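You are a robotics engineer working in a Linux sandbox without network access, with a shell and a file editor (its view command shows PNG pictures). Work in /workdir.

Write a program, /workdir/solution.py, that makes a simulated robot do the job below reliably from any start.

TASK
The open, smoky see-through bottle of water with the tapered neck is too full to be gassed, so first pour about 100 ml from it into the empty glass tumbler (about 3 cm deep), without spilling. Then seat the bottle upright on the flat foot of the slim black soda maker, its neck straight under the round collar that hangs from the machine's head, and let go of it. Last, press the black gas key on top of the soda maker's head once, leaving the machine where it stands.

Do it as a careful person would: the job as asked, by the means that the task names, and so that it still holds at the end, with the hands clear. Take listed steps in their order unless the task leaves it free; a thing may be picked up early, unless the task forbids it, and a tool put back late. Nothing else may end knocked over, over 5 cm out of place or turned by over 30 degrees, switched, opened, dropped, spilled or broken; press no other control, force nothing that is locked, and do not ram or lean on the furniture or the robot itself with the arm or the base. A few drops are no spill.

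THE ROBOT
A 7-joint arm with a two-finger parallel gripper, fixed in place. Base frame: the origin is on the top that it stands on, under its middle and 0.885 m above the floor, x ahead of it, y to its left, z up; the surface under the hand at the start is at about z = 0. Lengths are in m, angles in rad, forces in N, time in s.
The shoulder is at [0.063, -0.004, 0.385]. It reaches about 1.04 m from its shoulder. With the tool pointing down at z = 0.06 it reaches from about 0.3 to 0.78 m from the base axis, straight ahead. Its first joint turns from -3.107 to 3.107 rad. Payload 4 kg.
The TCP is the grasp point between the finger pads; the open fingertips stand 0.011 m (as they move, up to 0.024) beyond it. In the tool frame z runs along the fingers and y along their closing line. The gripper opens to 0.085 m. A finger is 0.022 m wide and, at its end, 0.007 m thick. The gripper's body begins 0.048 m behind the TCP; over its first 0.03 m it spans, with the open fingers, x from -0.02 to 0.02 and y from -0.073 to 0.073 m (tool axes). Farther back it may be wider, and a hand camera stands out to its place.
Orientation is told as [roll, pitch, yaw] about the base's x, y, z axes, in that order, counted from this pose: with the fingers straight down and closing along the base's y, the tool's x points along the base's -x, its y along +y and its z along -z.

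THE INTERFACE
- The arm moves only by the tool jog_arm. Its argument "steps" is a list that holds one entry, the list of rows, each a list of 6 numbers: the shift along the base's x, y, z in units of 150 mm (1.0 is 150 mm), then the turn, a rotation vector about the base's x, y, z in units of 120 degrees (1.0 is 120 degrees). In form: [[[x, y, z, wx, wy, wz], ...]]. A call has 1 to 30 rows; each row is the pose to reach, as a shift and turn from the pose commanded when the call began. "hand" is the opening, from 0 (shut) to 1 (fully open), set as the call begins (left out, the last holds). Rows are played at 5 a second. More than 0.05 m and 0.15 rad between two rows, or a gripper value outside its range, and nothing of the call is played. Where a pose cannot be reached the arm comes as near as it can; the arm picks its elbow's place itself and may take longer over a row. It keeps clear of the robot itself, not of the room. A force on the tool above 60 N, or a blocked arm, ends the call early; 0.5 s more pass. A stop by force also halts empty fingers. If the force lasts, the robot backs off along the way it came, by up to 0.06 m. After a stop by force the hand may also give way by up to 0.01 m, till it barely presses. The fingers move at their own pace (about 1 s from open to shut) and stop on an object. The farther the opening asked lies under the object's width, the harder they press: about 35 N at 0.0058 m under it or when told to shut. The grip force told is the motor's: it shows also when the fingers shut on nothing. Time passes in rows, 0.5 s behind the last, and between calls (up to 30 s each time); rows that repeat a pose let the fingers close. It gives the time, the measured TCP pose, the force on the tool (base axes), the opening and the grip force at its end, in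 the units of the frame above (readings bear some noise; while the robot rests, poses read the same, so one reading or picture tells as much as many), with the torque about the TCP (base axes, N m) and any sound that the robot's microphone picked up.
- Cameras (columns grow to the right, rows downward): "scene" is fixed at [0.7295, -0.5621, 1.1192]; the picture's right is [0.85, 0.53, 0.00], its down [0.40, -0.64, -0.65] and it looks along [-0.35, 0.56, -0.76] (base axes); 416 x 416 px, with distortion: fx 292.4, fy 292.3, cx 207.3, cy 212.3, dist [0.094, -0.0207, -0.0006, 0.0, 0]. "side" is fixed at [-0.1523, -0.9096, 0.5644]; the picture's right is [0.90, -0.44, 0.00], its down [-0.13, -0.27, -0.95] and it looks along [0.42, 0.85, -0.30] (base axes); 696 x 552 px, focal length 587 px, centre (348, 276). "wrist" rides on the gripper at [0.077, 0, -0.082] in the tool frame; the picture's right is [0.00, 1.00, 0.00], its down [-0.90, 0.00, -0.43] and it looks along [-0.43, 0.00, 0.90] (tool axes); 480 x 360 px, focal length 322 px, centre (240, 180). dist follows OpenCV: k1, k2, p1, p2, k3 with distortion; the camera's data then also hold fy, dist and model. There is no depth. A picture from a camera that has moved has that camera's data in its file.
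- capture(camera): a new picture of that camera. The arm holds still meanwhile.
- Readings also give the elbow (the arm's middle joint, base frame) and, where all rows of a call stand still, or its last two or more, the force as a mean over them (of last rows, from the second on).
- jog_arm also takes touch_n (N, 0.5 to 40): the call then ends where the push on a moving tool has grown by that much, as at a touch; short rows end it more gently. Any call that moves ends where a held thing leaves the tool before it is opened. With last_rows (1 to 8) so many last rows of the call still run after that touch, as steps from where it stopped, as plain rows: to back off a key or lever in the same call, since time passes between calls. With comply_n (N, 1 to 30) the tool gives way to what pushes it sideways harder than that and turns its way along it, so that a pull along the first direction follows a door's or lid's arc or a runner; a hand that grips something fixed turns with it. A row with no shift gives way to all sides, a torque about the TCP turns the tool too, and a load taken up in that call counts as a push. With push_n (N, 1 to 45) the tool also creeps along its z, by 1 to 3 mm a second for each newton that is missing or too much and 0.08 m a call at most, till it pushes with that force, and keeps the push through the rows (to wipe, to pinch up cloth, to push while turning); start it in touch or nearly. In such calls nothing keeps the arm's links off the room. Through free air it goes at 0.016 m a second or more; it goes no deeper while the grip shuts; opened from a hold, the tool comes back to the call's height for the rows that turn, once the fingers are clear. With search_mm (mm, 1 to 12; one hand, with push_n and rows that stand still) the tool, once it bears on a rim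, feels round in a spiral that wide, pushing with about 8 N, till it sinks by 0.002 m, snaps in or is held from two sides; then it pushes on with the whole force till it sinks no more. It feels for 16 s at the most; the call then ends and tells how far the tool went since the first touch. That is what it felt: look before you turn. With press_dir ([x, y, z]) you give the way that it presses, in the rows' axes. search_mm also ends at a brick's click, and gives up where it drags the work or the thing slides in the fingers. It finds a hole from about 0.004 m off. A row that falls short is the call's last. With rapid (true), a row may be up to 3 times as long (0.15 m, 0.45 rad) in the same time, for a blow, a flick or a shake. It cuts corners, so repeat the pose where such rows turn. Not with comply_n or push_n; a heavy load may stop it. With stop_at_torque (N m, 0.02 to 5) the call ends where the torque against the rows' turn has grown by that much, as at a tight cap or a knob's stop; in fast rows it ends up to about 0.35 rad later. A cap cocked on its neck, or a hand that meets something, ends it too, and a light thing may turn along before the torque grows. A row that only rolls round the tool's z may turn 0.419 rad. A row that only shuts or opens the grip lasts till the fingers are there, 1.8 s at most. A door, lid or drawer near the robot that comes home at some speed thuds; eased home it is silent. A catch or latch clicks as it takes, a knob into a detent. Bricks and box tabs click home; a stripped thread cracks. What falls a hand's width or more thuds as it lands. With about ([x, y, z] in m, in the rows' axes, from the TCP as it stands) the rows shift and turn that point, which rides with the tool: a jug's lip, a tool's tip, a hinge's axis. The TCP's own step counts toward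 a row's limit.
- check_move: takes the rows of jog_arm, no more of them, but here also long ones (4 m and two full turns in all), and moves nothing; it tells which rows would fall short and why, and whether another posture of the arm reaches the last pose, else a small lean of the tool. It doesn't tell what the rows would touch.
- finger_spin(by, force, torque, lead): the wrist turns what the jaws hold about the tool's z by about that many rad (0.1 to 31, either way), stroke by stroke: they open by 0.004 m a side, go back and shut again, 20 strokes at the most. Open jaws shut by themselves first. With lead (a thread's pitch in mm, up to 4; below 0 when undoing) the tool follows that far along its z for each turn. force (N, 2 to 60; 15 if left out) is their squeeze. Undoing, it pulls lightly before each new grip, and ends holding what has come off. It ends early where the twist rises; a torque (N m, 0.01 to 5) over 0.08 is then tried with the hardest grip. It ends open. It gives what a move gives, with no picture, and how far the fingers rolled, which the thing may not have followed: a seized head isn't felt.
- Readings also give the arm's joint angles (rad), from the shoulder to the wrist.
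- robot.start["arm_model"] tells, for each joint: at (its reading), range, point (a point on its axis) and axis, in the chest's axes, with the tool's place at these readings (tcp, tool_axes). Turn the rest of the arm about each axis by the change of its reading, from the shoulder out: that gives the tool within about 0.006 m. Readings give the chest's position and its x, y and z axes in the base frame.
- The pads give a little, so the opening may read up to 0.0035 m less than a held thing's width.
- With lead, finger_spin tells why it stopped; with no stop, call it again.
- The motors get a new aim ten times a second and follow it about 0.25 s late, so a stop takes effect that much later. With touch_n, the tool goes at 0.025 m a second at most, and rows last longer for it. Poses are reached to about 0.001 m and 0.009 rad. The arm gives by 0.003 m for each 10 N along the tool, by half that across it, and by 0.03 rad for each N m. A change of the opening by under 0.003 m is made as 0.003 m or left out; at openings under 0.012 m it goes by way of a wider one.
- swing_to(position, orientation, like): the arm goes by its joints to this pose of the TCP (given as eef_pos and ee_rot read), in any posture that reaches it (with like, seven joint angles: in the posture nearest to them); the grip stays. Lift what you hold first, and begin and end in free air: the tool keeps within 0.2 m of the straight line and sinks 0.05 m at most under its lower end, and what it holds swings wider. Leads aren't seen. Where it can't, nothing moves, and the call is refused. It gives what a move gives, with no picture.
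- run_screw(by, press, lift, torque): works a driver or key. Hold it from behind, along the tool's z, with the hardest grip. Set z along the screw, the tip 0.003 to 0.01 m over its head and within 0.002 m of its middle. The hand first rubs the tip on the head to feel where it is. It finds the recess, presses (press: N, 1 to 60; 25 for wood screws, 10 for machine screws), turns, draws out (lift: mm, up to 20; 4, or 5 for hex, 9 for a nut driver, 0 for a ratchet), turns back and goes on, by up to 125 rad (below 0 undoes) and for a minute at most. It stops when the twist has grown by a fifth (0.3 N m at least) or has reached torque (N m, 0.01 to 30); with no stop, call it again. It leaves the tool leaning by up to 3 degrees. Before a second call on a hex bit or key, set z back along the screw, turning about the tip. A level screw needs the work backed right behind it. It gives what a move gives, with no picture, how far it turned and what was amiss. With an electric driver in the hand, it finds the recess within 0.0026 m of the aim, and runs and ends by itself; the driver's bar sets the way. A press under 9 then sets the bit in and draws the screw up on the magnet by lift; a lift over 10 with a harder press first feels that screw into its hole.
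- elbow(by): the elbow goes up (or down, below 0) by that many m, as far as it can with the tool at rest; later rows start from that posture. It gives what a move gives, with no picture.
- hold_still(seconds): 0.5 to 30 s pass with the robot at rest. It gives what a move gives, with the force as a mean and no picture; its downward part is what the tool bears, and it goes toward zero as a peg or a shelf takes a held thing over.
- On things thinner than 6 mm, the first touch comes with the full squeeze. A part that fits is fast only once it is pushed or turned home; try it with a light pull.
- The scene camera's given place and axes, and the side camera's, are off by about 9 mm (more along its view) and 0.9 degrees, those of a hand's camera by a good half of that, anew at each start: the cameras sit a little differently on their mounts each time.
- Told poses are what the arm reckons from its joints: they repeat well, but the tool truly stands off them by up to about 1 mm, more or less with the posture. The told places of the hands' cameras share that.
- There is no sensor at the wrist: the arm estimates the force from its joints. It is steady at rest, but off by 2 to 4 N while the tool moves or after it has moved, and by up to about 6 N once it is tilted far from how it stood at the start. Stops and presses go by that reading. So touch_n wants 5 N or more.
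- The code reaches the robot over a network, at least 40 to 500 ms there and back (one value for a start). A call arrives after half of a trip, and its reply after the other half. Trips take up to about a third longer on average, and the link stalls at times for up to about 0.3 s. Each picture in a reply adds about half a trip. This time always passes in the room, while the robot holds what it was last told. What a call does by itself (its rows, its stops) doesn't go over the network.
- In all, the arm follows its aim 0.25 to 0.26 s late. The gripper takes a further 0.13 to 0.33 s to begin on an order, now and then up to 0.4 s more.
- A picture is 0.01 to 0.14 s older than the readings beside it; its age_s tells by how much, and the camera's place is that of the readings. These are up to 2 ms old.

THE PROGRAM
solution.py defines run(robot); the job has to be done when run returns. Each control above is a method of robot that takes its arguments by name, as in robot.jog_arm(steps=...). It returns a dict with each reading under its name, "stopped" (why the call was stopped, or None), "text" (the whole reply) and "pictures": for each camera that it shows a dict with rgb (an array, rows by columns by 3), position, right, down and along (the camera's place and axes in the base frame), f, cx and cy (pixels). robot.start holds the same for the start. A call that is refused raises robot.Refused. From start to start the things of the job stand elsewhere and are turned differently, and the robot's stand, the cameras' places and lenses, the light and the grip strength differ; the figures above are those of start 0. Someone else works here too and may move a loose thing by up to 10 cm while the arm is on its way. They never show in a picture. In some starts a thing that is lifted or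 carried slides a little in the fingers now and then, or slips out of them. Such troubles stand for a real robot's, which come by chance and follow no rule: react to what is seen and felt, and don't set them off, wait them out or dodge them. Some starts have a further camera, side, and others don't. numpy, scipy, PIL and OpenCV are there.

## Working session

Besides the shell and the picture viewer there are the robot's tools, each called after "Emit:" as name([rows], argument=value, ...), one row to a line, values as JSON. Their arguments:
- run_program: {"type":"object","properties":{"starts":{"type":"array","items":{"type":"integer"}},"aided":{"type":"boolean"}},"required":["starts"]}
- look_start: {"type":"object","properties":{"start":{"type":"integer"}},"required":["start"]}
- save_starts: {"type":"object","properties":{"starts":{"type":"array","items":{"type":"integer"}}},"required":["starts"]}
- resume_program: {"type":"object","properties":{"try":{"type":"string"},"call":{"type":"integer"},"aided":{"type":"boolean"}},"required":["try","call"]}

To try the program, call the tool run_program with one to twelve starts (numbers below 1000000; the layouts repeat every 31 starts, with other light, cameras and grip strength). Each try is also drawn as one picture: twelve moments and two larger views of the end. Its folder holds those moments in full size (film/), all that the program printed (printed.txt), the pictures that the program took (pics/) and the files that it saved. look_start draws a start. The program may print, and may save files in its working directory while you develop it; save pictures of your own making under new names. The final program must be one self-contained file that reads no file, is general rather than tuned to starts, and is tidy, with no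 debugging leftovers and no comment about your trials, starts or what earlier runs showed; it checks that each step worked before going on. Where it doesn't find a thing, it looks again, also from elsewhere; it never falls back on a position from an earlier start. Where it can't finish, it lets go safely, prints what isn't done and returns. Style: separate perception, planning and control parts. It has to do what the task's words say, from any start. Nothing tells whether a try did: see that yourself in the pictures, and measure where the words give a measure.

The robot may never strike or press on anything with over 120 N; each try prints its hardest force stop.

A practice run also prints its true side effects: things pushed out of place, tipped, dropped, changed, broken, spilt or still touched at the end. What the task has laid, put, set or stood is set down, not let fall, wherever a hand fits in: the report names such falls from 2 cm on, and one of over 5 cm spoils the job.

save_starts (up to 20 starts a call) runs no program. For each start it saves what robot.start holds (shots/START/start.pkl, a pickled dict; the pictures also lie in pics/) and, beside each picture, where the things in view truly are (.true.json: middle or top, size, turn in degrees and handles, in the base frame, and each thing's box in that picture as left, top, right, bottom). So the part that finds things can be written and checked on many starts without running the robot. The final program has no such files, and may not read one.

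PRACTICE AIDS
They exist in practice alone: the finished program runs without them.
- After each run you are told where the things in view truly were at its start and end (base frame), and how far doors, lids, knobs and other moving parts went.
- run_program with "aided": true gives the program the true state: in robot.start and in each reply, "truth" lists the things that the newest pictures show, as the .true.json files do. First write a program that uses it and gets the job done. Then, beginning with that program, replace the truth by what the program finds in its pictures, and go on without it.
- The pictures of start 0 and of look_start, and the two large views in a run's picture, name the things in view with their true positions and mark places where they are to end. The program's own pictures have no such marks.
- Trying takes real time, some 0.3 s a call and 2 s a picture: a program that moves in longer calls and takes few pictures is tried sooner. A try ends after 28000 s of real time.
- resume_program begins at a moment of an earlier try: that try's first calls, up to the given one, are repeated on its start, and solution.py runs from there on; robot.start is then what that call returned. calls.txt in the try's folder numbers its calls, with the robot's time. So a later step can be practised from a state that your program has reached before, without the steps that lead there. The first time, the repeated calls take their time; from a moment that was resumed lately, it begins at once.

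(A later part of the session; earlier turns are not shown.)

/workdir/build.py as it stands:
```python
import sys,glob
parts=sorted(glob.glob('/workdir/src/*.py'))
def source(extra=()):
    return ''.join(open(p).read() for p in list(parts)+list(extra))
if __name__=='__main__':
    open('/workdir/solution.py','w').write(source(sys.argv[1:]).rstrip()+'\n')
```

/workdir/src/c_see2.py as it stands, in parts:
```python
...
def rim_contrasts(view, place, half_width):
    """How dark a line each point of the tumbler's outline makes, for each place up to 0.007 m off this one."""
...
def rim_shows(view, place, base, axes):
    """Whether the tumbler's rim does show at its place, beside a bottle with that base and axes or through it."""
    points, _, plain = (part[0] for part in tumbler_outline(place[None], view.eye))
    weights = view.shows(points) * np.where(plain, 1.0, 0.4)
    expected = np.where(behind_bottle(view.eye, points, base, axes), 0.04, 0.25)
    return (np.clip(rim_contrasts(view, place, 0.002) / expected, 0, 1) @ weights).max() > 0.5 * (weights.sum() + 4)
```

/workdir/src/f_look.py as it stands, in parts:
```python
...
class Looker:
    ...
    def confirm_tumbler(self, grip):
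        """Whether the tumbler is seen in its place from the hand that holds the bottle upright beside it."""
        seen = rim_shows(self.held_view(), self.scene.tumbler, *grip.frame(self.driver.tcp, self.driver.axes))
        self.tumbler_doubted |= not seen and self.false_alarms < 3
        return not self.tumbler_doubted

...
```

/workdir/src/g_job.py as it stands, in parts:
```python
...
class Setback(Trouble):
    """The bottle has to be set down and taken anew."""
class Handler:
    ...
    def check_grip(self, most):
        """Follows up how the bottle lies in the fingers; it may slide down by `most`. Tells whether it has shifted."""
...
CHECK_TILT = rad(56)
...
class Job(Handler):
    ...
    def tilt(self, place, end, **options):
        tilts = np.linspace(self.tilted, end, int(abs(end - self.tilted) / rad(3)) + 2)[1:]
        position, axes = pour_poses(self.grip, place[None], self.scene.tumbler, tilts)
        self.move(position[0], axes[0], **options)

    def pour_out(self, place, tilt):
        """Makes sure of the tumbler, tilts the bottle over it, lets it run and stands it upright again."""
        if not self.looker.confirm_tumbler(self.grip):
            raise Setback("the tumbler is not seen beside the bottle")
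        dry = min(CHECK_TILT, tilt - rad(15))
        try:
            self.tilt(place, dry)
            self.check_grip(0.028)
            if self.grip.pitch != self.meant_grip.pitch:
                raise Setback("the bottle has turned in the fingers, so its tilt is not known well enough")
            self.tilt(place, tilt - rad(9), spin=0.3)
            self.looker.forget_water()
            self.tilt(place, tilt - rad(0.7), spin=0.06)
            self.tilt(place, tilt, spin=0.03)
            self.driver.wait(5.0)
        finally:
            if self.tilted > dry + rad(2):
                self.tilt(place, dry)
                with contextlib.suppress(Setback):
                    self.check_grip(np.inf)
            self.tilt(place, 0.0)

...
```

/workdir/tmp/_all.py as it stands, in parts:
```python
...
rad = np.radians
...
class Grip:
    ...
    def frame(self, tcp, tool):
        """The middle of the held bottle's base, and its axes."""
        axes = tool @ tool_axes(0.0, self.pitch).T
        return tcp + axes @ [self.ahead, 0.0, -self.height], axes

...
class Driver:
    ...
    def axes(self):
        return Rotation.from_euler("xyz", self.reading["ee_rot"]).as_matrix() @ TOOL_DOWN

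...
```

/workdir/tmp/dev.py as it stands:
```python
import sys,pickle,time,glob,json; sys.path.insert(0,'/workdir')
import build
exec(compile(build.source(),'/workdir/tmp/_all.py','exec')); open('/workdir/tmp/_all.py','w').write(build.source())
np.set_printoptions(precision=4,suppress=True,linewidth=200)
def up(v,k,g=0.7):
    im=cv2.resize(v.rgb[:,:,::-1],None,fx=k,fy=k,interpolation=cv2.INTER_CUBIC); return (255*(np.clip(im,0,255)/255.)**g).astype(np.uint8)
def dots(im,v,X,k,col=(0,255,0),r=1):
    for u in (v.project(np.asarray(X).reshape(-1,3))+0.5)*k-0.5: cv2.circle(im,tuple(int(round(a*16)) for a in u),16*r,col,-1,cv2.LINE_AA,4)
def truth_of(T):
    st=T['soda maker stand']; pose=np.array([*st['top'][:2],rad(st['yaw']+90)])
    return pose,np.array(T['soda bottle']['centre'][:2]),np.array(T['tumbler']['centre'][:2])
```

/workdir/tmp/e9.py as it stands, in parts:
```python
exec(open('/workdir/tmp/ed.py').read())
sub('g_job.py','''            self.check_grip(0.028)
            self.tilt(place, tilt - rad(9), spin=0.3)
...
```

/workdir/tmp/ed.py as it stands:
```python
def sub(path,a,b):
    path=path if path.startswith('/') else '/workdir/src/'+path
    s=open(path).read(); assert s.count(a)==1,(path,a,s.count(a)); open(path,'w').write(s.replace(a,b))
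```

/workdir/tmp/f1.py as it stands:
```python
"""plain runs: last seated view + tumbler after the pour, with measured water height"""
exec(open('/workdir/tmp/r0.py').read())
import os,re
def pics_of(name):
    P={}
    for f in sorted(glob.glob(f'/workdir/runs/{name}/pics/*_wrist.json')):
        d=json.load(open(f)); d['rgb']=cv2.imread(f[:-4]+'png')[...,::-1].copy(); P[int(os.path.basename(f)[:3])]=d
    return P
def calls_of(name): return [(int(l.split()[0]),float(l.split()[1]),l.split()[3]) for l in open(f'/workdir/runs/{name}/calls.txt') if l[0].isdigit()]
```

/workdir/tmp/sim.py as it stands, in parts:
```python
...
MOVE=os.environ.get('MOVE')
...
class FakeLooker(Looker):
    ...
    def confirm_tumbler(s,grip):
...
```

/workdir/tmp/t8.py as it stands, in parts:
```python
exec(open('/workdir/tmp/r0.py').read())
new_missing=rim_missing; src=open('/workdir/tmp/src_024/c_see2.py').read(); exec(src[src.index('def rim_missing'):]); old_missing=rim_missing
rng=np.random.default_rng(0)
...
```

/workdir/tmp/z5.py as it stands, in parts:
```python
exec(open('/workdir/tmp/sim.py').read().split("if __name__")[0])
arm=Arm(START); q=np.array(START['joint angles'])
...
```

```bash
cd /workdir && cat > tmp/e10.py <<'EOF'
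exec(open('/workdir/tmp/ed.py').read())
sub('c_see2.py','''    """Whether the tumbler's rim does show at its place, beside a bottle with that base and axes or through it."""
''','''    """Whether the tumbler's rim does show at its place, beside a bottle with that base and axes or through it.

    From over a tilted bottle, only a short arc of the rim is in the picture; then that arc has to do.
    """
''')
sub('c_see2.py','''    return (np.clip(rim_contrasts(view, place, 0.002) / expected, 0, 1) @ weights).max() > 0.5 * (weights.sum() + 4)
''','''    found = (np.clip(rim_contrasts(view, place, 0.002) / expected, 0, 1) @ weights).max()
    return found >= (0.5 * weights.sum() + 2 if axes[2, 2] > 0.99 else 0.55 * weights.sum())
''')
sub('f_look.py','''from the hand that holds the bottle upright beside it."""''','''from the hand that holds the bottle beside or over it."""''')
sub('g_job.py','''    def pour_out(self, place, tilt):
        """Makes sure of the tumbler, tilts the bottle over it, lets it run and stands it upright again."""
        if not self.looker.confirm_tumbler(self.grip):
            raise Setback("the tumbler is not seen beside the bottle")
        dry = min(CHECK_TILT, tilt - rad(15))
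        try:
            self.tilt(place, dry)
            self.check_grip(0.028)
            if self.grip.pitch != self.meant_grip.pitch:
                raise Setback("the bottle has turned in the fingers, so its tilt is not known well enough")
''','''    def check_aim(self):
        """Makes sure that the bottle lies square in the fingers, so that its tilt is known, and of the tumbler."""
        if self.grip.pitch != self.meant_grip.pitch:
            raise Setback("the bottle has turned in the fingers")
        if not self.looker.confirm_tumbler(self.grip):
            raise Setback("the tumbler is not seen at the bottle")

    def pour_out(self, place, tilt):
        """Tilts the bottle over the tumbler, with a last check on the way, lets it run and stands it upright again."""
        self.check_aim()
        dry = min(CHECK_TILT, tilt - rad(15))
        try:
            self.tilt(place, dry)
            self.check_grip(0.028)
            self.check_aim()
''')
EOF
python tmp/e10.py && python tmp/u2.py 2>&1 | head -4; sed -n 1,200p tmp/sim.py
```

```text
/workdir/tmp/u2.py:23: RuntimeWarning: Mean of empty slice.
  m=(A[:,1]>=lo)&(A[:,1]<hi); print(lo,hi,m.sum(),A[m][:,2:].mean(0).round(2))
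numpy/_core/_methods.py:136: RuntimeWarning: invalid value encountered in divide
  ret = um.true_divide(
"""kinematic simulation of the whole control flow, with true places instead of pictures"""
import os; os.environ['OMP_NUM_THREADS']=os.environ['OPENBLAS_NUM_THREADS']='1'
exec(open('/workdir/tmp/lay.py').read())
cv2.setNumThreads(1)
KNOWN=[layout(s) for s in range(26)]
for b,t,m,yaw in (((0.429,0.281),(0.054,0.366),(0.556,0.61),-45),((0.01,-0.266),(0.274,-0.302),(0.038,-0.775),180),((0.492,0.441),(0.007,0.354),(0.556,0.61),-45),((0.326,0.286),(0.245,0.141),(0.556,0.61),-45),((0.381,-0.046),(0.341,-0.321),(0.733,0.151),-45)):
    pose=np.array([*m,rad(yaw+90.0)]); KNOWN.append(Scene(pose,pose,placed([0.005,-0.111,0],pose)[:2],np.array(b),np.array(t)))
MOVE=os.environ.get('MOVE')
START=pickle.load(open('/workdir/shots/0/start.pkl','rb'))
def random_layout(seed):
    r=np.random.default_rng(seed); pose=KNOWN[r.integers(26)].station.copy(); sh=np.array([0.063,0])
    while True:
        t=placed([r.uniform(-0.74,-0.38),r.uniform(-0.16,0.27),0],pose)[:2]; b=placed([r.uniform(-0.45,-0.13),r.uniform(-0.15,0.19),0],pose)[:2]
        sc=Scene(pose,pose,placed([0.005,-0.111,0],pose)[:2],b,t); fixed=sc.solids_but('bottle','tumbler')
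        if (0.2<np.linalg.norm(t-sh)<0.42 and 0.26<np.linalg.norm(b-sh)<0.62 and np.linalg.norm(t-b)>0.13
            and distance_to(STAND_SOLIDS,on_table(t,0.01))>0.047 and distance_to(STAND_SOLIDS,on_table(b,0.01))>0.1
            and distance_to(fixed,on_table(t,0.01))>0.1 and distance_to(fixed,on_table(b,0.01))>0.065): return sc
class World: pass
class Robot:
    class Refused(Exception): pass
    def __init__(s,w,start): s.w=w; s.start=dict(start); s.arm=Arm(start); s.q=np.array(start['joint angles']); s.op=0.085; s.clock=0
    def reply(s,stopped=None,text='',heard=None):
        tcp,tool=(p[0] for p in s.arm.forward(s.q)[:2])
        with warnings.catch_warnings():
            warnings.simplefilter('ignore'); e=Rotation.from_matrix(tool@TOOL_DOWN).as_euler('xyz')
        s.w.calls+=1
        return {'joint angles':s.q.copy(),'eef_pos':tcp,'ee_rot':e,'opening':s.op,'stopped':stopped,'text':text,'heard':heard}
    def gap(s,q):
        w=s.w; sc=w.scene; tcp=s.arm.forward(q)[0]
        if s.op<0.01: return
        near=np.linalg.norm(tcp[:,:2]-sc.bottle,axis=1).min()<0.09 or w.held is not None
        sp=Space(s.arm,sc.solids_but('bottle') if near else sc.solids_but(),max(s.op,0.076))
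        g=sp.gaps(q).min(1); g[2:4]+=0.015
        if np.linalg.norm(tcp[:,:2]-sc.maker[:2],axis=1).min()<0.1: g[0]=1
        if g.min()<w.gap[0]: w.gap=(g.min(),int(g.argmin()),w.calls)
    def swing_to(s,position,orientation,like):
        s.gap(joint_line(s.q,np.array(like),0.1)); s.clock+=2; s.q=np.array(like); return s.reply()
    def hold_still(s,seconds):
        w=s.w; s.clock+=seconds; tcp,tool=(p[0] for p in s.arm.forward(s.q)[:2]); ax=w.held.frame(tcp,tool)[1]
        w.vol=min(w.vol,kept_volume(np.arccos(ax[2,2])-rad(1.9))); return s.reply()
    def jog_arm(s,steps,hand=None,touch_n=None):
        w=s.w; rows=np.array(steps[0]); tcp,tool=(p[0] for p in s.arm.forward(s.q)[:2]); s.clock+=0.5+0.2*len(rows)
        if hand is not None:
            s.op=hand*0.085
            if s.op<0.07 and np.linalg.norm(tcp[:2]-w.scene.bottle)<0.02 and tcp[2]<0.15:
                s.op=0.075; az=np.arctan2(tool[1,2],tool[0,2]); w.grasps+=1
                w.held=Grip(tcp[2]-w.scene.ground(w.scene.bottle),-np.arcsin(tool[2,2]),(w.scene.bottle-tcp[:2])@heading(az)[:2])
            elif w.held is not None: w.scene.bottle=w.held.place(tcp,tool)[:2]; w.held=None
            return s.reply()
        qs=[]; stop=None; text=''; heard=None
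        for row in rows:
            q,ok=s.arm.follow(s.q,(tcp+0.15*row[:3])[None],(turn(row[3:]*rad(120))@tool)[None],rounds=6)
            if not ok[0] or s.arm.room(q)[0]<0.0: text='out of reach'; w.events.append('reach'); break
            p,a=(x[0] for x in s.arm.forward(q)[:2])
            if w.held is not None:
                pl=w.held.place(p,a)
                if touch_n and pl[2]<w.scene.ground(pl)-0.001: stop='touch'; break
                w.scene.bottle=pl[:2]
            if s.op<0.01 and touch_n and (p+a@SHUT_TIP)[2]<KEY_TOP[2]-0.004: stop='touch'; heard='click'; w.clicks+=1; break
            s.q=q[0]; qs.append(s.q)
        if qs: s.gap(np.array(qs))
        return s.reply(stop,text,heard)
def level_of(vol): return brentq(lambda l: water_volume(l)-vol,0.01,0.2)
class FakeLooker(Looker):
    def view(s): return None
    def seen(s,name): setattr(s.scene,name,getattr(W.scene,name)+W.rng.normal(0,0.0008,2))
    def find_all(s):
        t=W.scene; s.scene=Scene(t.station,t.maker,t.canister); s.seen('bottle'); s.find_bottle(); s.seen('tumbler'); s.find_tumbler()
    def _search(s,name,candidates,close_view,locate): s.seen(name); close_view(getattr(s.scene,name)); locate(None)
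    def locate_bottle(s,view): s.seen('bottle'); s.level=level_of(W.vol); return True
    def locate_tumbler(s,view): s.seen('tumbler'); return True
    def check_tumbler(s,*a): pass
    def confirm_tumbler(s,grip):
        sc=W.scene
        if MOVE and not W.moved:
            for _ in range(500):
                t=sc.tumbler+W.rng.uniform(0.04,0.1)*heading(W.rng.uniform(0,7))[:2]; sp=Space(s.driver.arm,[post(t,0.04,(0,0.092))],0.076)
                if (distance_to(sc.solids_but('tumbler')+STAND_SOLIDS+unfit_ground(sc.station),on_table(t,0.01))>0.05
                    and min(sp.gaps(s.driver.q)[[0,2,3],0])>0.005):
                    sc.tumbler=t; break
            W.moved=True; W.events.append('MOVED d%.2f'%np.linalg.norm(sc.tumbler-sc.bottle))
        s.tumbler_doubted|=np.linalg.norm(s.scene.tumbler-sc.tumbler)>0.008
        return not s.tumbler_doubted
    def maker_in_place(s,view): return True
    def find_maker(s): s.look_at("maker",soda_maker_outline,s.scene.maker,0.13,s.scene.maker[2]+rad(np.arange(0,26,5)),(40,46,52),(0.38,0.44,0.5))
    def held_shift(s,grip):
        tool=s.driver.axes
        if W.rng.random()<W.slip and W.held.frame(s.driver.tcp,tool)[1][2,2]>0.99:
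            pl=W.held.place(s.driver.tcp,tool); W.held=replace(W.held,height=W.held.height+max(0,pl[2]-W.scene.ground(pl))); W.events.append('slip')
        return np.array([W.held.ahead-grip.ahead,0,grip.height-W.held.height,grip.pitch-W.held.pitch,0])
    def held_level(s,grip): return level_of(W.vol)
Looker=FakeLooker
def spy(cls,name,fmt):
    f=getattr(cls,name)
    def g(self,*a,**k):
        try: r=f(self,*a,**k)
        except Trouble as e: W.events.append(f'!{name}:{e}'); raise
        t=fmt(r,*a)
        if t: W.events.append(t)
        return r
    setattr(cls,name,g)
def side(c):
    d=W.scene.tumbler-c.places[-1,:2]; return np.degrees(wrap(np.arctan2(d[1],d[0])-c.places[-1,3]))
spy(Handler,'line_up',lambda r,g: '%s %.0f%s'%(g.__name__[:4],r.cost,' side%.0f'%side(r) if g is pour_goals else ''))
spy(Handler,'plan',lambda r,g: 'none' if r is None else None)
spy(Handler,'come_before',lambda r,g: None); spy(Handler,'carry',lambda r,*a: None); spy(Job,'pour_portions',lambda r,*a: None); spy(Job,'slide_in',lambda r,*a: None)
_way_out=way_out
def way_out(space,q,*a):
    p,ax=_way_out(space,q,*a); t0=space.arm.forward(q); sw=np.degrees(rotvec_of(ax[-1]@t0[1][0].T)[2]); d=np.linalg.norm(p[-1,:2]-a[1][:2]); sw=100*(p[-1,2]-a[1][2]-a[0].height-0.05)
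    if abs(sw)>1 or d<0.1: W.events.append('out%.0f/%.2f'%(sw,d))
    return p,ax
def simulate(seed,slip=0.02):
    global W
    W=World(); W.scene=copy.deepcopy(KNOWN[seed%100]) if seed<1000 else random_layout(seed); W.rng=np.random.default_rng(seed)
    W.moved=False; W.held=None; W.vol=v0=water_volume(0.118); W.calls=W.grasps=W.clicks=0; W.gap=(1,0,0); W.events=[]; W.slip=slip
    b0=W.scene.bottle.copy(); robot=Robot(W,START); t=time.process_time()
    import io; out=io.StringIO()
    with contextlib.redirect_stdout(out): run(robot)
    sc=W.scene; ok=W.clicks==1 and abs(v0-W.vol-100)<20 and np.linalg.norm(sc.bottle-sc.maker[:2])<0.007
    ev=' '.join(k+('x%d'%n if (n:=len(list(g)))>1 else '') for k,g in itertools.groupby(W.events))
    print(seed,'ok  ' if ok else 'FAIL','grasps',W.grasps,'calls',W.calls,'cpu %.0f'%(time.process_time()-t),'gap %.0f/%d@%d'%(1000*W.gap[0],*W.gap[1:]),'|',ev[:260],out.getvalue().strip()[-60:],
          '' if ok else 'rob %s %.0f B %s T %s'%(to_station([0,0],sc.station).round(2),-np.degrees(sc.station[2]),to_station(b0,sc.station).round(2),to_station(sc.tumbler,sc.station).round(2)),flush=True)
if __name__=='__main__':
    for a in sys.argv[1:]:
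        for seed in (range(*map(int,a.split(':'))) if ':' in a else [int(a)]): simulate(seed)
```

```bash
cd /workdir && python tmp/u2.py 2>/dev/null | head -3; python - <<'EOF'
s=open('/workdir/tmp/sim.py').read()
s=s.replace("if MOVE and not W.moved:","if MOVE and not W.moved and (MOVE=='1' or grip.frame(s.driver.tcp,s.driver.axes)[1][2,2]<0.9):")
open('/workdir/tmp/sim.py','w').write(s)
EOF
cat tmp/lay.py | head -20; python build.py; (MOVE=2 python tmp/sim.py 0:8 > tmp/s_a.txt 2>&1 &  python tmp/sim.py 23:31 > tmp/s_b.txt 2>&1; wait); cut -c1-220 tmp/s_a.txt tmp/s_b.txt
```

```text
208
shown pct [ 0.  5.  9. 11. 12. 17.] plain free [ 0.   0.   1.   3.5  6.  16. ]
true shows 1.0 true missing 0.0 false shows 0.453125 false missing 0.09495192307692307
exec(open('/workdir/tmp/dev.py').read())
import re
def layout(s):
    T={}
    for f in glob.glob(f'/workdir/shots/{s}/pics/*.true.json'):
        d=json.load(open(f))
        for t in (d if isinstance(d,list) else d.get('things',[])): T[t['name']]=t
    if s==21: T['soda maker stand']=dict(top=[0.675,-0.262,0.016],yaw=-90)
    pose,bo,tu=truth_of(T)
    return Scene(pose,pose,placed([0.005,-0.111,0],pose)[:2],bo,tu)
def load(s):
    start=pickle.load(open(f'/workdir/shots/{s}/start.pkl','rb')); return start,Arm(start),layout(s)
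def to_station(p,pose): return ((on_table(p)-on_table(pose))@turn(pose[2]*UP))[:2]
0 ok   grasps 6 calls 143 cpu 23 gap 19/0@80 | pour 8 side-75 MOVED d0.16 !pour_portions:the tumbler is not seen at the bottle pour 8 side75 seat 13 slip  
1 ok   grasps 6 calls 160 cpu 24 gap 0/0@46 | pour 8 side75 MOVED d0.14 !pour_portions:the tumbler is not seen at the bottle slip pour 8 side-75 seat 13 slip  
2 ok   grasps 6 calls 129 cpu 23 gap 5/0@46 | pour 9 side-60 MOVED d0.17 !pour_portions:the tumbler is not seen at the bottle pour 9 side-76 slip !carry:the bottle slid in the fingers pour 9 side-61 seat 15 slip  
3 ok   grasps 3 calls 83 cpu 7 gap 19/0@32 | pour 7 side75 MOVED d0.18 !pour_portions:the tumbler is not seen at the bottle pour 7 side75 seat 15  
4 ok   grasps 5 calls 130 cpu 19 gap 18/0@44 | pour 8 side75 MOVED d0.18 !pour_portions:the tumbler is not seen at the bottle pour 7 side75 seat 12  
5 ok   grasps 5 calls 101 cpu 14 gap 20/0@32 | pour 7 side-75 slip !carry:the bottle slid in the fingers pour 7 side-75 MOVED d0.18 !pour_portions:the tumbler is not seen at the bottle pour 8 side-45 seat 15  
6 ok   grasps 5 calls 125 cpu 19 gap -9/0@35 | pour 9 side75 MOVED d0.15 !pour_portions:the tumbler is not seen at the bottle pour 11 side75 seat 13  
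7 ok   grasps 8 calls 136 cpu 28 gap 18/0@116 | pour 9 side-45 slip !carry:the bottle slid in the fingers pour 9 side-75 MOVED d0.26 !pour_portions:the tumbler is not seen at the bottle pour 6 side-75 seat 16  
23 ok   grasps 3 calls 94 cpu 10 gap 19/0@65 | slip pour 12 side-75 seat 15  
24 ok   grasps 4 calls 100 cpu 17 gap 22/0@83 | pour 15 side30 seat 14  
25 ok   grasps 3 calls 84 cpu 11 gap 14/0@40 | pour 8 side75 slip seat 13  
26 ok   grasps 4 calls 97 cpu 13 gap 21/0@80 | pour 11 side-45 seat 13 slip  
27 ok   grasps 4 calls 93 cpu 12 gap 20/0@34 | pour 7 side-75 slip !carry:the bottle slid in the fingers pour 8 side-75 seat 13  
28 ok   grasps 3 calls 87 cpu 9 gap 22/0@67 | slip pour 10 side-45 seat 14  
29 ok   grasps 2 calls 69 cpu 4 gap 19/0@15 | pour 8 side75 seat 13  
30 ok   grasps 3 calls 90 cpu 10 gap 20/0@27 | pour 8 side-75 seat 13  
```

```bash
cd /workdir && python build.py && awk 'length>120' solution.py; python -m pyflakes solution.py 2>&1 | head; grep -n -i "truth\|open(\|pickle\|print(\|start [0-9]\|trial\|debug" solution.py; wc solution.py; cat src/a_head.py src/b_shapes.py
```

```text
python3.13: No module named pyflakes
2007:            print(f"Not done: {', '.join(name for name, _, _ in steps[done:])} ({trouble}).")
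 2008 11296 98721 solution.py
"""Pour about 100 ml from the soda bottle into the tumbler, seat the bottle in
the soda maker and press its gas key.

Parts: shapes (sizes of the things), perception (pictures to places and water
level), planning (places to collision-free motions) and control (the job).
Lengths are in m, angles in rad, volumes in ml.
"""
import contextlib
import copy
import itertools
import warnings
from dataclasses import astuple, dataclass, field, replace

import cv2
import numpy as np
from scipy import ndimage
from scipy.optimize import brentq, least_squares
from scipy.spatial.transform import Rotation, Slerp

rad = np.radians
UP = np.array([0.0, 0.0, 1.0])
TOOL_DOWN = np.diag([-1.0, 1.0, -1.0])


class Trouble(Exception):
    """A step did not work out."""


def unit(v):
    return v / np.maximum(np.linalg.norm(v, axis=-1, keepdims=True), 1e-12)


def wrap(angle):
    return (angle + np.pi) % (2 * np.pi) - np.pi


def turn(rotvec):
    return Rotation.from_rotvec(rotvec).as_matrix()


def rotvec_of(matrix):
    return Rotation.from_matrix(matrix).as_rotvec()


def heading(azimuth):
    """Level unit vectors."""
    return np.stack([np.cos(azimuth), np.sin(azimuth), np.zeros_like(azimuth, float)], -1)


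def on_table(xy, z=0.0):
    return np.array([xy[0], xy[1], z])


def placed(points, pose):
    """Points of a thing's own frame in the base frame; pose is (x, y, yaw)."""
    return np.asarray(points, float) @ turn(pose[2] * UP).T + on_table(pose)


def tool_axes(azimuth, pitch, roll=0.0):
    """Tool axes with the fingers toward azimuth, pitched down, the camera on top at roll 0."""
    azimuth, pitch, roll = np.broadcast_arrays(azimuth, pitch, roll)
    ahead, c, s = heading(azimuth), np.cos(pitch)[..., None], np.sin(pitch)[..., None]
    z, top = c * ahead - s * UP, s * ahead + c * UP
    x = np.cos(roll)[..., None] * top + np.sin(roll)[..., None] * np.cross(z, top)
    return np.stack([x, np.cross(z, x), z], -1)


# ---------------------------------------------------------------------------
# Shapes
# ---------------------------------------------------------------------------

BOTTLE_HEIGHT, SHOULDER_HEIGHT = 0.222, 0.14
BODY_RADIUS, NECK_RADIUS, BOTTLE_WALL = 0.038, 0.0168, 0.002
BOTTLE_PROFILE = np.array([(0.0, BODY_RADIUS), (SHOULDER_HEIGHT, BODY_RADIUS), (0.19, NECK_RADIUS),
                           (BOTTLE_HEIGHT, NECK_RADIUS)])
TUMBLER_RADIUS, RIM_RADIUS, TUMBLER_HEIGHT = 0.04, 0.0386, 0.092
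CANISTER_RADIUS, CANISTER_HEIGHT = 0.048, 0.22

# The soda maker's frame: origin on the table under the collar, x into the machine.
FOOT_TOP, COLLAR_BOTTOM = 0.016, 0.248
KEY_TOP = np.array([0.025, 0.0, 0.345])


def bottle_radius(z):
    return np.interp(z, *BOTTLE_PROFILE.T)


def bottle_slope(z):
    return (bottle_radius(z + 1e-4) - bottle_radius(z - 1e-4)) / 2e-4


def block(x, y, z, pose=(0.0, 0.0, 0.0)):
    """A box by its spans in a thing's frame, as (x, y, yaw, half x, half y, rounding, bottom, top)."""
    middle = placed([np.mean(x), np.mean(y), 0.0], pose)
    return (*middle[:2], pose[2], np.ptp(x) / 2, np.ptp(y) / 2, 0.0, *z)


def post(xy, radius, z):
    """An upright cylinder, in the same form as a block."""
    return (xy[0], xy[1], 0.0, 0.0, 0.0, radius, *z)


def soda_maker_solids(pose):
    return [block((-0.06, 0.15), (-0.049, 0.049), (0.0, FOOT_TOP), pose),
            block((0.055, 0.15), (-0.058, 0.05), (0.0, 0.335), pose),
            block((0.095, 0.135), (-0.04, 0.04), (0.335, 0.38), pose),
            block((-0.03, 0.1), (-0.03, 0.03), (0.29, 0.335), pose),
            post(pose, 0.028, (COLLAR_BOTTOM, 0.29))]


def appliance_solids(pose):
    """The ice maker with its lid's tab, the coffee machine, and the socket block with its leads.

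    They make up one drinks station, whose frame is that of the soda maker's bay.
    """
    return [block((-0.12, 0.14), (0.072, 0.472), (0.0, 0.42), pose),
            block((-0.025, 0.045), (0.05, 0.072), (0.4, 0.415), pose),
            block((-0.355, -0.09), (0.47, 0.665), (0.0, 0.36), pose),
            block((-0.388, -0.336), (0.22, 0.425), (0.0, 0.122), pose),
            block((-0.336, -0.1), (0.34, 0.47), (0.0, 0.11), pose)]


def unfit_ground(pose):
    """Where the bottle must not come to stand: beyond the table's edges and on the station's cable."""
    spans = [((-3.0, 3.0), (-3.0, -0.2)), ((-3.0, 3.0), (0.55, 3.0)), ((-3.0, -1.13), (-3.0, 3.0)),
             ((0.33, 3.0), (-3.0, 3.0)), ((-0.45, -0.38), (0.32, 0.44)), ((-0.48, -0.44), (0.44, 0.55))]
    return [block(x, y, (-1.0, 0.05), pose) for x, y in spans]


def bottle_solids(xy):
    return [post(xy, bottle_radius(z), (0.0, top))
            for z, top in ((0.0, 0.155), (0.155, 0.172), (0.172, 0.19), (0.19, BOTTLE_HEIGHT))]


@dataclass
class Scene:
    """Where the things stand: the station and the soda maker by (x, y, yaw), the others by (x, y)."""
    station: np.ndarray = None
    maker: np.ndarray = None
    canister: np.ndarray = None
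    bottle: np.ndarray = None
    tumbler: np.ndarray = None

    def solids(self, *names):
        shapes = {"maker": soda_maker_solids, "bottle": bottle_solids,
                  "canister": lambda xy: [post(xy, CANISTER_RADIUS, (0.0, CANISTER_HEIGHT))],
                  "tumbler": lambda xy: [post(xy, TUMBLER_RADIUS, (0.0, TUMBLER_HEIGHT))]}
        return [solid for name in names if getattr(self, name) is not None
                for solid in shapes[name](getattr(self, name))]

    def ground(self, xy):
        """The height at which a thing stands at this place."""
        return FOOT_TOP if distance_to(self.solids("maker")[:1], on_table(xy, FOOT_TOP / 2)) < 0 else 0.0

    def solids_but(self, *names):
        others = [name for name in ("maker", "canister", "bottle", "tumbler") if name not in names]
        return self.solids(*others) + appliance_solids(self.station)


STAND_SOLIDS = [block((-0.087, 0.132), (-0.128, 0.222), (0.0, 0.1)),
                post((-0.048, 0.17), 0.03, (0.0, 0.8)),
                block((-0.145, -0.015), (0.13, 0.21), (0.785, 0.865))]
BASE_COLUMN = [post((0.06, 0.0), 0.05, (0.0, 0.31)), post((0.06, 0.0), 0.08, (0.31, 0.44))]
UNSEEN_SOLIDS = [block((0.2, 2.0), (-2.0, 2.0), (0.0, 0.43), (0.06, 0.0, k * np.pi / 2)) for k in range(4)]

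# Balls that cover the arm, as (share of the link's length, radius).
UPPER_ARM = [(0.3, 0.06), (0.45, 0.05), (0.6, 0.055), (0.75, 0.065), (0.88, 0.072), (1.0, 0.075)]
FOREARM = [(0.18, 0.068), (0.36, 0.056), (0.54, 0.048), (0.7, 0.052), (0.85, 0.058), (1.0, 0.06)]
FULL_OPENING = 0.085
SHUT_TIP = np.array([-0.009, 0.0, 0.023])
CAMERA_PLACE, CAMERA_DIP = np.array([0.077, 0.0, -0.082]), rad(25.5)


def hand_balls(opening):
    """Balls (x, y, z, radius) in the tool frame that cover the hand at this opening."""
    inward = (FULL_OPENING - opening) / 2
    forward = np.sqrt(0.0666 ** 2 - (0.055 - inward) ** 2) - 0.0375
    balls = [(0, 0, -0.26, 0.052), (0, 0, -0.22, 0.044), (0, 0, -0.185, 0.042), (0, 0, -0.15, 0.042),
             (0, 0, -0.115, 0.04), (0, 0.018, -0.07, 0.024), (0, -0.018, -0.07, 0.024),
             (0.055, 0.03, -0.155, 0.026), (0.055, -0.03, -0.155, 0.026),
             (0.052, 0, -0.115, 0.014), (0.082, 0, -0.094, 0.022),
             (-0.047, 0, -0.12, 0.022), (-0.047, 0, -0.097, 0.022)]
    for side in (-1, 1):
        balls += [(0, side * 0.056, -0.082, 0.016), (0, side * (0.06 - inward / 2), -0.06, 0.014)]
        for x in (-0.008, 0.008):
            balls += [(x, side * (0.0675 - inward), -0.04 + forward, 0.007),
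                      (x * 0.7, side * (0.048 - inward), -0.018 + forward, 0.008),
                      (x * 0.7, side * (0.046 - inward), 0.004 + forward, 0.008)]
    return np.array(balls, float)
```

Emit:
run_program(starts=[38763,862931,482283,797523,262279,668535,61990,924442,168633,124304])

```text
start 38763: the program ran to its end; ended at 345 s after 180 calls; force stops 0; side effects: none; picture: runs/031_start38763/film.png
truly, at the start (base frame, m): soda bottle middle [0.447, 0.4, 0.111], turned -68.0 degrees; tumbler middle [0.443, 0.015, 0.046], turned 84.0 degrees; soda maker stand top [0.312, 0.625, 0.016], turned 0.0 degrees; soda maker gas key middle [0.312, 0.65, 0.34], slid to -0.0 (shut 0.0, open 0.004); ice maker lid middle [0.119, 0.635, 0.407], turned to -0.0 degrees (shut 0.0, open 100.0); ice maker ice key middle [-0.09, 0.585, 0.416], slid to -0.0 (shut 0.0, open 0.004); soda maker bottle collar middle [0.312, 0.625, 0.269], slid to 0.0 (shut 0.0, open 0.03); coffee machine lid middle [-0.254, 0.392, 0.346], turned to -0.0 degrees (shut 0.0, open 100.0)
truly, at the end (base frame, m): soda bottle middle [0.311, 0.626, 0.127], turned -76.0 degrees; tumbler middle [0.443, 0.015, 0.046], turned 84.0 degrees; soda maker gas key middle [0.312, 0.65, 0.34], slid to -0.0 (shut 0.0, open 0.004); ice maker lid middle [0.119, 0.635, 0.407], turned to -0.0 degrees (shut 0.0, open 100.0); coffee canister lid middle [0.422, 0.63, 0.21], turned 180.0 degrees; soda maker middle [0.316, 0.67, 0.19], turned 0.0 degrees; ice maker ice key middle [-0.09, 0.585, 0.416], slid to -0.0 (shut 0.0, open 0.004)
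truly, parts that move: soda maker gas key slides from 0 (shut) to 4 (open) mm: -0 at the start, -0 to 4 on the way, -0 at the end; ice maker lid turns from 0 (shut) to 100 (open) degrees: -0 at the start, -0 to -0 on the way, -0 at the end; ice maker ice key slides from 0 (shut) to 4 (open) mm: -0 at the start, -0 to -0 on the way, -0 at the end; soda maker bottle collar slides from 0 (shut) to 30 (open) mm: 0 at the start, 0 to 0 on the way, 0 at the end; coffee machine lid turns from 0 (shut) to 100 (open) degrees: -0 at the start, -0 to -0 on the way, -0 at the end

start 862931: the program ran to its end; ended at 623 s after 292 calls; force stops 0; side effects: none; picture: runs/031_start862931/film.png
truly, at the start (base frame, m): soda bottle middle [0.415, -0.029, 0.111], turned 19.0 degrees; tumbler middle [0.227, -0.248, 0.046], turned 99.0 degrees; soda maker stand top [0.733, 0.151, 0.016], turned -45.0 degrees; soda maker gas key middle [0.751, 0.168, 0.34], slid to -0.0 (shut 0.0, open 0.004); ice maker ice key middle [0.421, 0.407, 0.416], slid to -0.0 (shut 0.0, open 0.004); coffee machine lid middle [0.168, 0.387, 0.346], turned to -0.0 degrees (shut 0.0, open 100.0); ice maker lid middle [0.603, 0.295, 0.407], turned to -0.0 degrees (shut 0.0, open 100.0); coffee machine middle [0.172, 0.391, 0.167], turned 135.0 degrees
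truly, at the end (base frame, m): soda bottle middle [0.735, 0.153, 0.127], turned -1.0 degrees; tumbler middle [0.285, -0.265, 0.046], turned 105.0 degrees; soda maker gas key middle [0.751, 0.168, 0.34], slid to -0.0 (shut 0.0, open 0.004); ice maker lid middle [0.603, 0.295, 0.407], turned to -0.0 degrees (shut 0.0, open 100.0); soda maker bottle collar middle [0.733, 0.151, 0.269], slid to 0.0 (shut 0.0, open 0.03); coffee canister lid middle [0.815, 0.076, 0.21], turned 135.0 degrees; soda maker middle [0.768, 0.18, 0.19], turned -45.0 degrees; ice maker ice key middle [0.421, 0.407, 0.416], slid to -0.0 (shut 0.0, open 0.004)
truly, parts that move: soda maker gas key slides from 0 (shut) to 4 (open) mm: -0 at the start, -0 to 4 on the way, -0 at the end; ice maker ice key slides from 0 (shut) to 4 (open) mm: -0 at the start, -0 to -0 on the way, -0 at the end; coffee machine lid turns from 0 (shut) to 100 (open) degrees: -0 at the start, -0 to -0 on the way, -0 at the end; ice maker lid turns from 0 (shut) to 100 (open) degrees: -0 at the start, -0 to -0 on the way, -0 at the end; soda maker bottle collar slides from 0 (shut) to 30 (open) mm: 0 at the start, 0 to 0 on the way, 0 at the end

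start 482283: the program ran to its end; ended at 377 s after 161 calls; force stops 0; side effects: none; picture: runs/031_start482283/film.png
truly, at the start (base frame, m): soda bottle middle [0.438, 0.359, 0.111], turned 105.0 degrees; tumbler middle [0.368, -0.035, 0.046], turned -164.0 degrees; soda maker stand top [0.312, 0.625, 0.016], turned 0.0 degrees; soda maker gas key middle [0.312, 0.65, 0.34], slid to -0.0 (shut 0.0, open 0.004)
truly, at the end (base frame, m): soda bottle middle [0.313, 0.627, 0.127], turned 41.0 degrees; tumbler middle [0.368, -0.035, 0.046], turned -164.0 degrees; soda maker gas key middle [0.312, 0.65, 0.34], slid to -0.0 (shut 0.0, open 0.004); ice maker lid middle [0.119, 0.635, 0.407], turned to -0.0 degrees (shut 0.0, open 100.0); soda maker bottle collar middle [0.312, 0.625, 0.269], slid to 0.0 (shut 0.0, open 0.03); coffee canister lid middle [0.422, 0.63, 0.21], turned 180.0 degrees; soda maker middle [0.316, 0.67, 0.19], turned 0.0 degrees; ice maker ice key middle [-0.09, 0.585, 0.416], slid to -0.0 (shut 0.0, open 0.004)
truly, parts that move: soda maker gas key slides from 0 (shut) to 4 (open) mm: -0 at the start, -0 to 4 on the way, -0 at the end; ice maker lid turns from 0 (shut) to 100 (open) degrees: -0 at the start, -0 to -0 on the way, -0 at the end; ice maker ice key slides from 0 (shut) to 4 (open) mm: -0 at the start, -0 to -0 on the way, -0 at the end; soda maker bottle collar slides from 0 (shut) to 30 (open) mm: 0 at the start, 0 to 0 on the way, 0 at the end

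start 797523: the program ran to its end; ended at 288 s after 145 calls; force stops 0; side effects: none; picture: runs/031_start797523/film.png
truly, at the start (base frame, m): soda bottle middle [0.441, 0.217, 0.111], turned -110.0 degrees; tumbler middle [0.231, 0.131, 0.046], turned -20.0 degrees; soda maker stand top [0.556, 0.54, 0.016], turned -45.0 degrees; soda maker gas key middle [0.574, 0.557, 0.34], slid to -0.0 (shut 0.0, open 0.004)
truly, at the end (base frame, m): soda bottle middle [0.556, 0.54, 0.127], turned -156.0 degrees; tumbler middle [0.231, 0.131, 0.046], turned -20.0 degrees; ice maker lid middle [0.427, 0.684, 0.407], turned to -0.0 degrees (shut 0.0, open 100.0); coffee canister lid middle [0.638, 0.465, 0.21], turned 135.0 degrees; soda maker middle [0.591, 0.569, 0.19], turned -45.0 degrees; ice maker ice key middle [0.244, 0.795, 0.416], slid to -0.0 (shut 0.0, open 0.004); coffee canister middle [0.638, 0.465, 0.1], turned 135.0 degrees
truly, parts that move: soda maker gas key slides from 0 (shut) to 4 (open) mm: -0 at the start, -0 to 4 on the way, -0 at the end; ice maker lid turns from 0 (shut) to 100 (open) degrees: -0 at the start, -0 to -0 on the way, -0 at the end; ice maker ice key slides from 0 (shut) to 4 (open) mm: -0 at the start, -0 to -0 on the way, -0 at the end; soda maker bottle collar slides from 0 (shut) to 30 (open) mm: 0 at the start, 0 to 0 on the way, 0 at the end

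start 262279: the program ran to its end; ended at 462 s after 225 calls; force stops 0; side effects: none; picture: runs/031_start262279/film.png
truly, at the start (base frame, m): soda bottle middle [0.509, 0.196, 0.111], turned -172.0 degrees; tumbler middle [0.35, -0.006, 0.046], turned 123.0 degrees; soda maker stand top [0.412, 0.625, 0.016], turned 0.0 degrees; soda maker gas key middle [0.412, 0.65, 0.34], slid to -0.0 (shut 0.0, open 0.004)
truly, at the end (base frame, m): soda bottle middle [0.413, 0.625, 0.127], turned -143.0 degrees; tumbler middle [0.35, -0.006, 0.046], turned 123.0 degrees; soda maker stand top [0.412, 0.625, 0.016], turned 0.0 degrees; soda maker gas key middle [0.412, 0.65, 0.34], slid to -0.0 (shut 0.0, open 0.004); ice maker lid middle [0.219, 0.635, 0.407], turned to -0.0 degrees (shut 0.0, open 100.0); soda maker bottle collar middle [0.412, 0.625, 0.269], slid to 0.0 (shut 0.0, open 0.03); coffee canister lid middle [0.522, 0.63, 0.21], turned 180.0 degrees; soda maker middle [0.416, 0.67, 0.19], turned 0.0 degrees; ice maker ice key middle [0.01, 0.585, 0.416], slid to -0.0 (shut 0.0, open 0.004); coffee canister middle [0.522, 0.63, 0.1], turned 180.0 degrees; ice maker middle [0.14, 0.635, 0.205], turned 90.0 degrees
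truly, parts that move: soda maker gas key slides from 0 (shut) to 4 (open) mm: -0 at the start, -0 to 4 on the way, -0 at the end; ice maker lid turns from 0 (shut) to 100 (open) degrees: -0 at the start, -0 to -0 on the way, -0 at the end; ice maker ice key slides from 0 (shut) to 4 (open) mm: -0 at the start, -0 to -0 on the way, -0 at the end; soda maker bottle collar slides from 0 (shut) to 30 (open) mm: 0 at the start, 0 to 0 on the way, 0 at the end; coffee machine lid turns from 0 (shut) to 100 (open) degrees: -0 at the start, -0 to -0 on the way, -0 at the end

start 668535: the program ran to its end; ended at 420 s after 193 calls; force stops 0; side effects: none; picture: runs/031_start668535/film.png
truly, at the start (base frame, m): soda bottle middle [0.453, 0.193, 0.111], turned 78.0 degrees; tumbler middle [0.39, 0.047, 0.046], turned 79.0 degrees; soda maker stand top [0.312, 0.625, 0.016], turned 0.0 degrees; soda maker gas key middle [0.312, 0.65, 0.34], slid to -0.0 (shut 0.0, open 0.004)
truly, at the end (base frame, m): soda bottle middle [0.313, 0.627, 0.127], turned 74.0 degrees; tumbler middle [0.424, -0.022, 0.046], turned 75.0 degrees; soda maker gas key middle [0.312, 0.65, 0.34], slid to -0.0 (shut 0.0, open 0.004); ice maker lid middle [0.119, 0.635, 0.407], turned to -0.0 degrees (shut 0.0, open 100.0); soda maker bottle collar middle [0.312, 0.625, 0.269], slid to 0.0 (shut 0.0, open 0.03); coffee canister lid middle [0.422, 0.63, 0.21], turned 180.0 degrees; soda maker middle [0.316, 0.67, 0.19], turned 0.0 degrees; ice maker ice key middle [-0.09, 0.585, 0.416], slid to -0.0 (shut 0.0, open 0.004)
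truly, parts that move: soda maker gas key slides from 0 (shut) to 4 (open) mm: -0 at the start, -0 to 4 on the way, -0 at the end; ice maker lid turns from 0 (shut) to 100 (open) degrees: -0 at the start, -0 to -0 on the way, -0 at the end; soda maker bottle collar slides from 0 (shut) to 30 (open) mm: 0 at the start, 0 to 0 on the way, 0 at the end; ice maker ice key slides from 0 (shut) to 4 (open) mm: -0 at the start, -0 to -0 on the way, -0 at the end

start 61990: the program ran to its end; ended at 408 s after 194 calls; force stops 0; side effects: none; picture: runs/031_start61990/film.png
truly, at the start (base frame, m): soda bottle middle [0.536, -0.261, 0.111], turned 165.0 degrees; tumbler middle [0.004, -0.403, 0.046], turned -28.0 degrees; soda maker stand top [0.675, -0.262, 0.016], turned -90.0 degrees; soda maker gas key middle [0.7, -0.262, 0.34], slid to -0.0 (shut 0.0, open 0.004); soda maker bottle collar middle [0.675, -0.262, 0.269], slid to 0.0 (shut 0.0, open 0.03); ice maker lid middle [0.685, -0.068, 0.407], turned to -0.0 degrees (shut 0.0, open 100.0); coffee canister lid middle [0.68, -0.372, 0.21], turned 90.0 degrees
truly, at the end (base frame, m): soda bottle middle [0.676, -0.262, 0.127], turned 108.0 degrees; tumbler middle [0.004, -0.403, 0.046], turned -28.0 degrees; soda maker gas key middle [0.7, -0.262, 0.34], slid to -0.0 (shut 0.0, open 0.004); ice maker lid middle [0.685, -0.068, 0.407], turned to -0.0 degrees (shut 0.0, open 100.0); coffee canister lid middle [0.68, -0.372, 0.21], turned 90.0 degrees; soda maker middle [0.72, -0.265, 0.19], turned -90.0 degrees
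truly, parts that move: soda maker gas key slides from 0 (shut) to 4 (open) mm: -0 at the start, -0 to 4 on the way, -0 at the end; soda maker bottle collar slides from 0 (shut) to 30 (open) mm: 0 at the start, 0 to 0 on the way, 0 at the end; ice maker lid turns from 0 (shut) to 100 (open) degrees: -0 at the start, -0 to -0 on the way, -0 at the end; coffee machine lid turns from 0 (shut) to 100 (open) degrees: -0 at the start, -0 to -0 on the way, -0 at the end; ice maker ice key slides from 0 (shut) to 4 (open) mm: -0 at the start, -0 to -0 on the way, -0 at the end

start 924442: the program ran to its end; ended at 346 s after 175 calls; force stops 0; side effects: none; picture: runs/031_start924442/film.png
truly, at the start (base frame, m): soda bottle middle [0.275, 0.532, 0.111], turned 120.0 degrees; tumbler middle [0.282, -0.011, 0.046], turned 58.0 degrees; soda maker gas key middle [0.162, 0.7, 0.34], slid to -0.0 (shut 0.0, open 0.004)
truly, at the end (base frame, m): tumbler middle [0.282, -0.011, 0.046], turned 58.0 degrees; ice maker lid middle [-0.031, 0.685, 0.407], turned to -0.0 degrees (shut 0.0, open 100.0); coffee canister lid middle [0.272, 0.68, 0.21], turned 180.0 degrees; soda maker middle [0.166, 0.72, 0.19], turned 0.0 degrees
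truly, parts that move: soda maker gas key slides from 0 (shut) to 4 (open) mm: -0 at the start, -0 to 4 on the way, -0 at the end; ice maker lid turns from 0 (shut) to 100 (open) degrees: -0 at the start, -0 to -0 on the way, -0 at the end; soda maker bottle collar slides from 0 (shut) to 30 (open) mm: 0 at the start, 0 to 0 on the way, 0 at the end

start 168633: the program ran to its end; ended at 326 s after 156 calls; force stops 0; side effects: none; picture: runs/031_start168633/film.png
truly, at the start (base frame, m): soda bottle middle [0.279, -0.389, 0.111], turned -84.0 degrees; tumbler middle [0.054, -0.222, 0.046], turned 32.0 degrees; soda maker stand top [0.61, -0.557, 0.016], turned -135.0 degrees; soda maker gas key middle [0.628, -0.574, 0.34], slid to -0.0 (shut 0.0, open 0.004)
truly, at the end (base frame, m): soda bottle middle [0.611, -0.556, 0.127], turned 43.0 degrees; tumbler middle [0.054, -0.222, 0.046], turned 32.0 degrees; soda maker stand top [0.61, -0.557, 0.016], turned -135.0 degrees; soda maker gas key middle [0.628, -0.574, 0.34], slid to -0.0 (shut 0.0, open 0.004); ice maker lid middle [0.754, -0.427, 0.407], turned to -0.0 degrees (shut 0.0, open 100.0); soda maker bottle collar middle [0.61, -0.557, 0.269], slid to 0.0 (shut 0.0, open 0.03); coffee canister lid middle [0.536, -0.638, 0.21], turned 45.0 degrees; soda maker middle [0.639, -0.591, 0.19], turned -135.0 degrees; ice maker ice key middle [0.866, -0.244, 0.416], slid to -0.0 (shut 0.0, open 0.004)
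truly, parts that move: soda maker gas key slides from 0 (shut) to 4 (open) mm: -0 at the start, -0 to 4 on the way, -0 at the end; coffee machine lid turns from 0 (shut) to 100 (open) degrees: -0 at the start, -0 to -0 on the way, -0 at the end; ice maker lid turns from 0 (shut) to 100 (open) degrees: -0 at the start, -0 to -0 on the way, -0 at the end; soda maker bottle collar slides from 0 (shut) to 30 (open) mm: 0 at the start, 0 to 0 on the way, 0 at the end; ice maker ice key slides from 0 (shut) to 4 (open) mm: -0 at the start, -0 to -0 on the way, -0 at the end

start 124304: the program ran to its end; ended at 327 s after 163 calls; force stops 0; side effects: none; picture: runs/031_start124304/film.png
truly, at the start (base frame, m): soda bottle middle [0.29, 0.42, 0.111], turned 139.0 degrees; tumbler middle [0.091, 0.279, 0.046], turned -114.0 degrees; soda maker stand top [0.521, 0.575, 0.016], turned -45.0 degrees; soda maker gas key middle [0.539, 0.593, 0.34], slid to -0.0 (shut 0.0, open 0.004)
truly, at the end (base frame, m): soda bottle middle [0.521, 0.575, 0.127], turned 62.0 degrees; tumbler middle [0.091, 0.279, 0.046], turned -114.0 degrees; soda maker gas key middle [0.539, 0.593, 0.34], slid to -0.0 (shut 0.0, open 0.004); ice maker lid middle [0.391, 0.719, 0.407], turned to -0.0 degrees (shut 0.0, open 100.0); soda maker bottle collar middle [0.521, 0.575, 0.269], slid to 0.0 (shut 0.0, open 0.03); coffee canister lid middle [0.602, 0.501, 0.21], turned 135.0 degrees; soda maker middle [0.555, 0.604, 0.19], turned -45.0 degrees; ice maker ice key middle [0.209, 0.831, 0.416], slid to -0.0 (shut 0.0, open 0.004)
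truly, parts that move: soda maker gas key slides from 0 (shut) to 4 (open) mm: -0 at the start, -0 to 4 on the way, -0 at the end; ice maker lid turns from 0 (shut) to 100 (open) degrees: -0 at the start, -0 to -0 on the way, -0 at the end; soda maker bottle collar slides from 0 (shut) to 30 (open) mm: 0 at the start, 0 to 0 on the way, 0 at the end; ice maker ice key slides from 0 (shut) to 4 (open) mm: -0 at the start, -0 to -0 on the way, -0 at the end
```

```bash
cd /workdir && cp solution.py tmp/final_031.py && rm -rf tmp/src_031 && cp -r src tmp/src_031 && python tmp/f3.py 031_start38763:0.443,0.015 031_start862931:0.285,-0.265 031_start482283:0.368,-0.035 031_start797523:0.231,0.131 031_start262279:0.35,-0.006 031_start668535:0.424,-0.022 031_start61990:0.004,-0.403 031_start924442:0.282,-0.011 031_start168633:0.054,-0.222 031_start124304:0.091,0.279
```

```text
031_start38763 portions 2 ''
031_start862931 portions 6 ''
031_start482283 portions 2 ''
031_start797523 portions 2 ''
031_start262279 portions 4 ''
031_start668535 portions 2 ''
031_start61990 portions 2 ''
031_start924442 portions 2 ''
031_start168633 portions 2 ''
031_start124304 portions 3 ''
```

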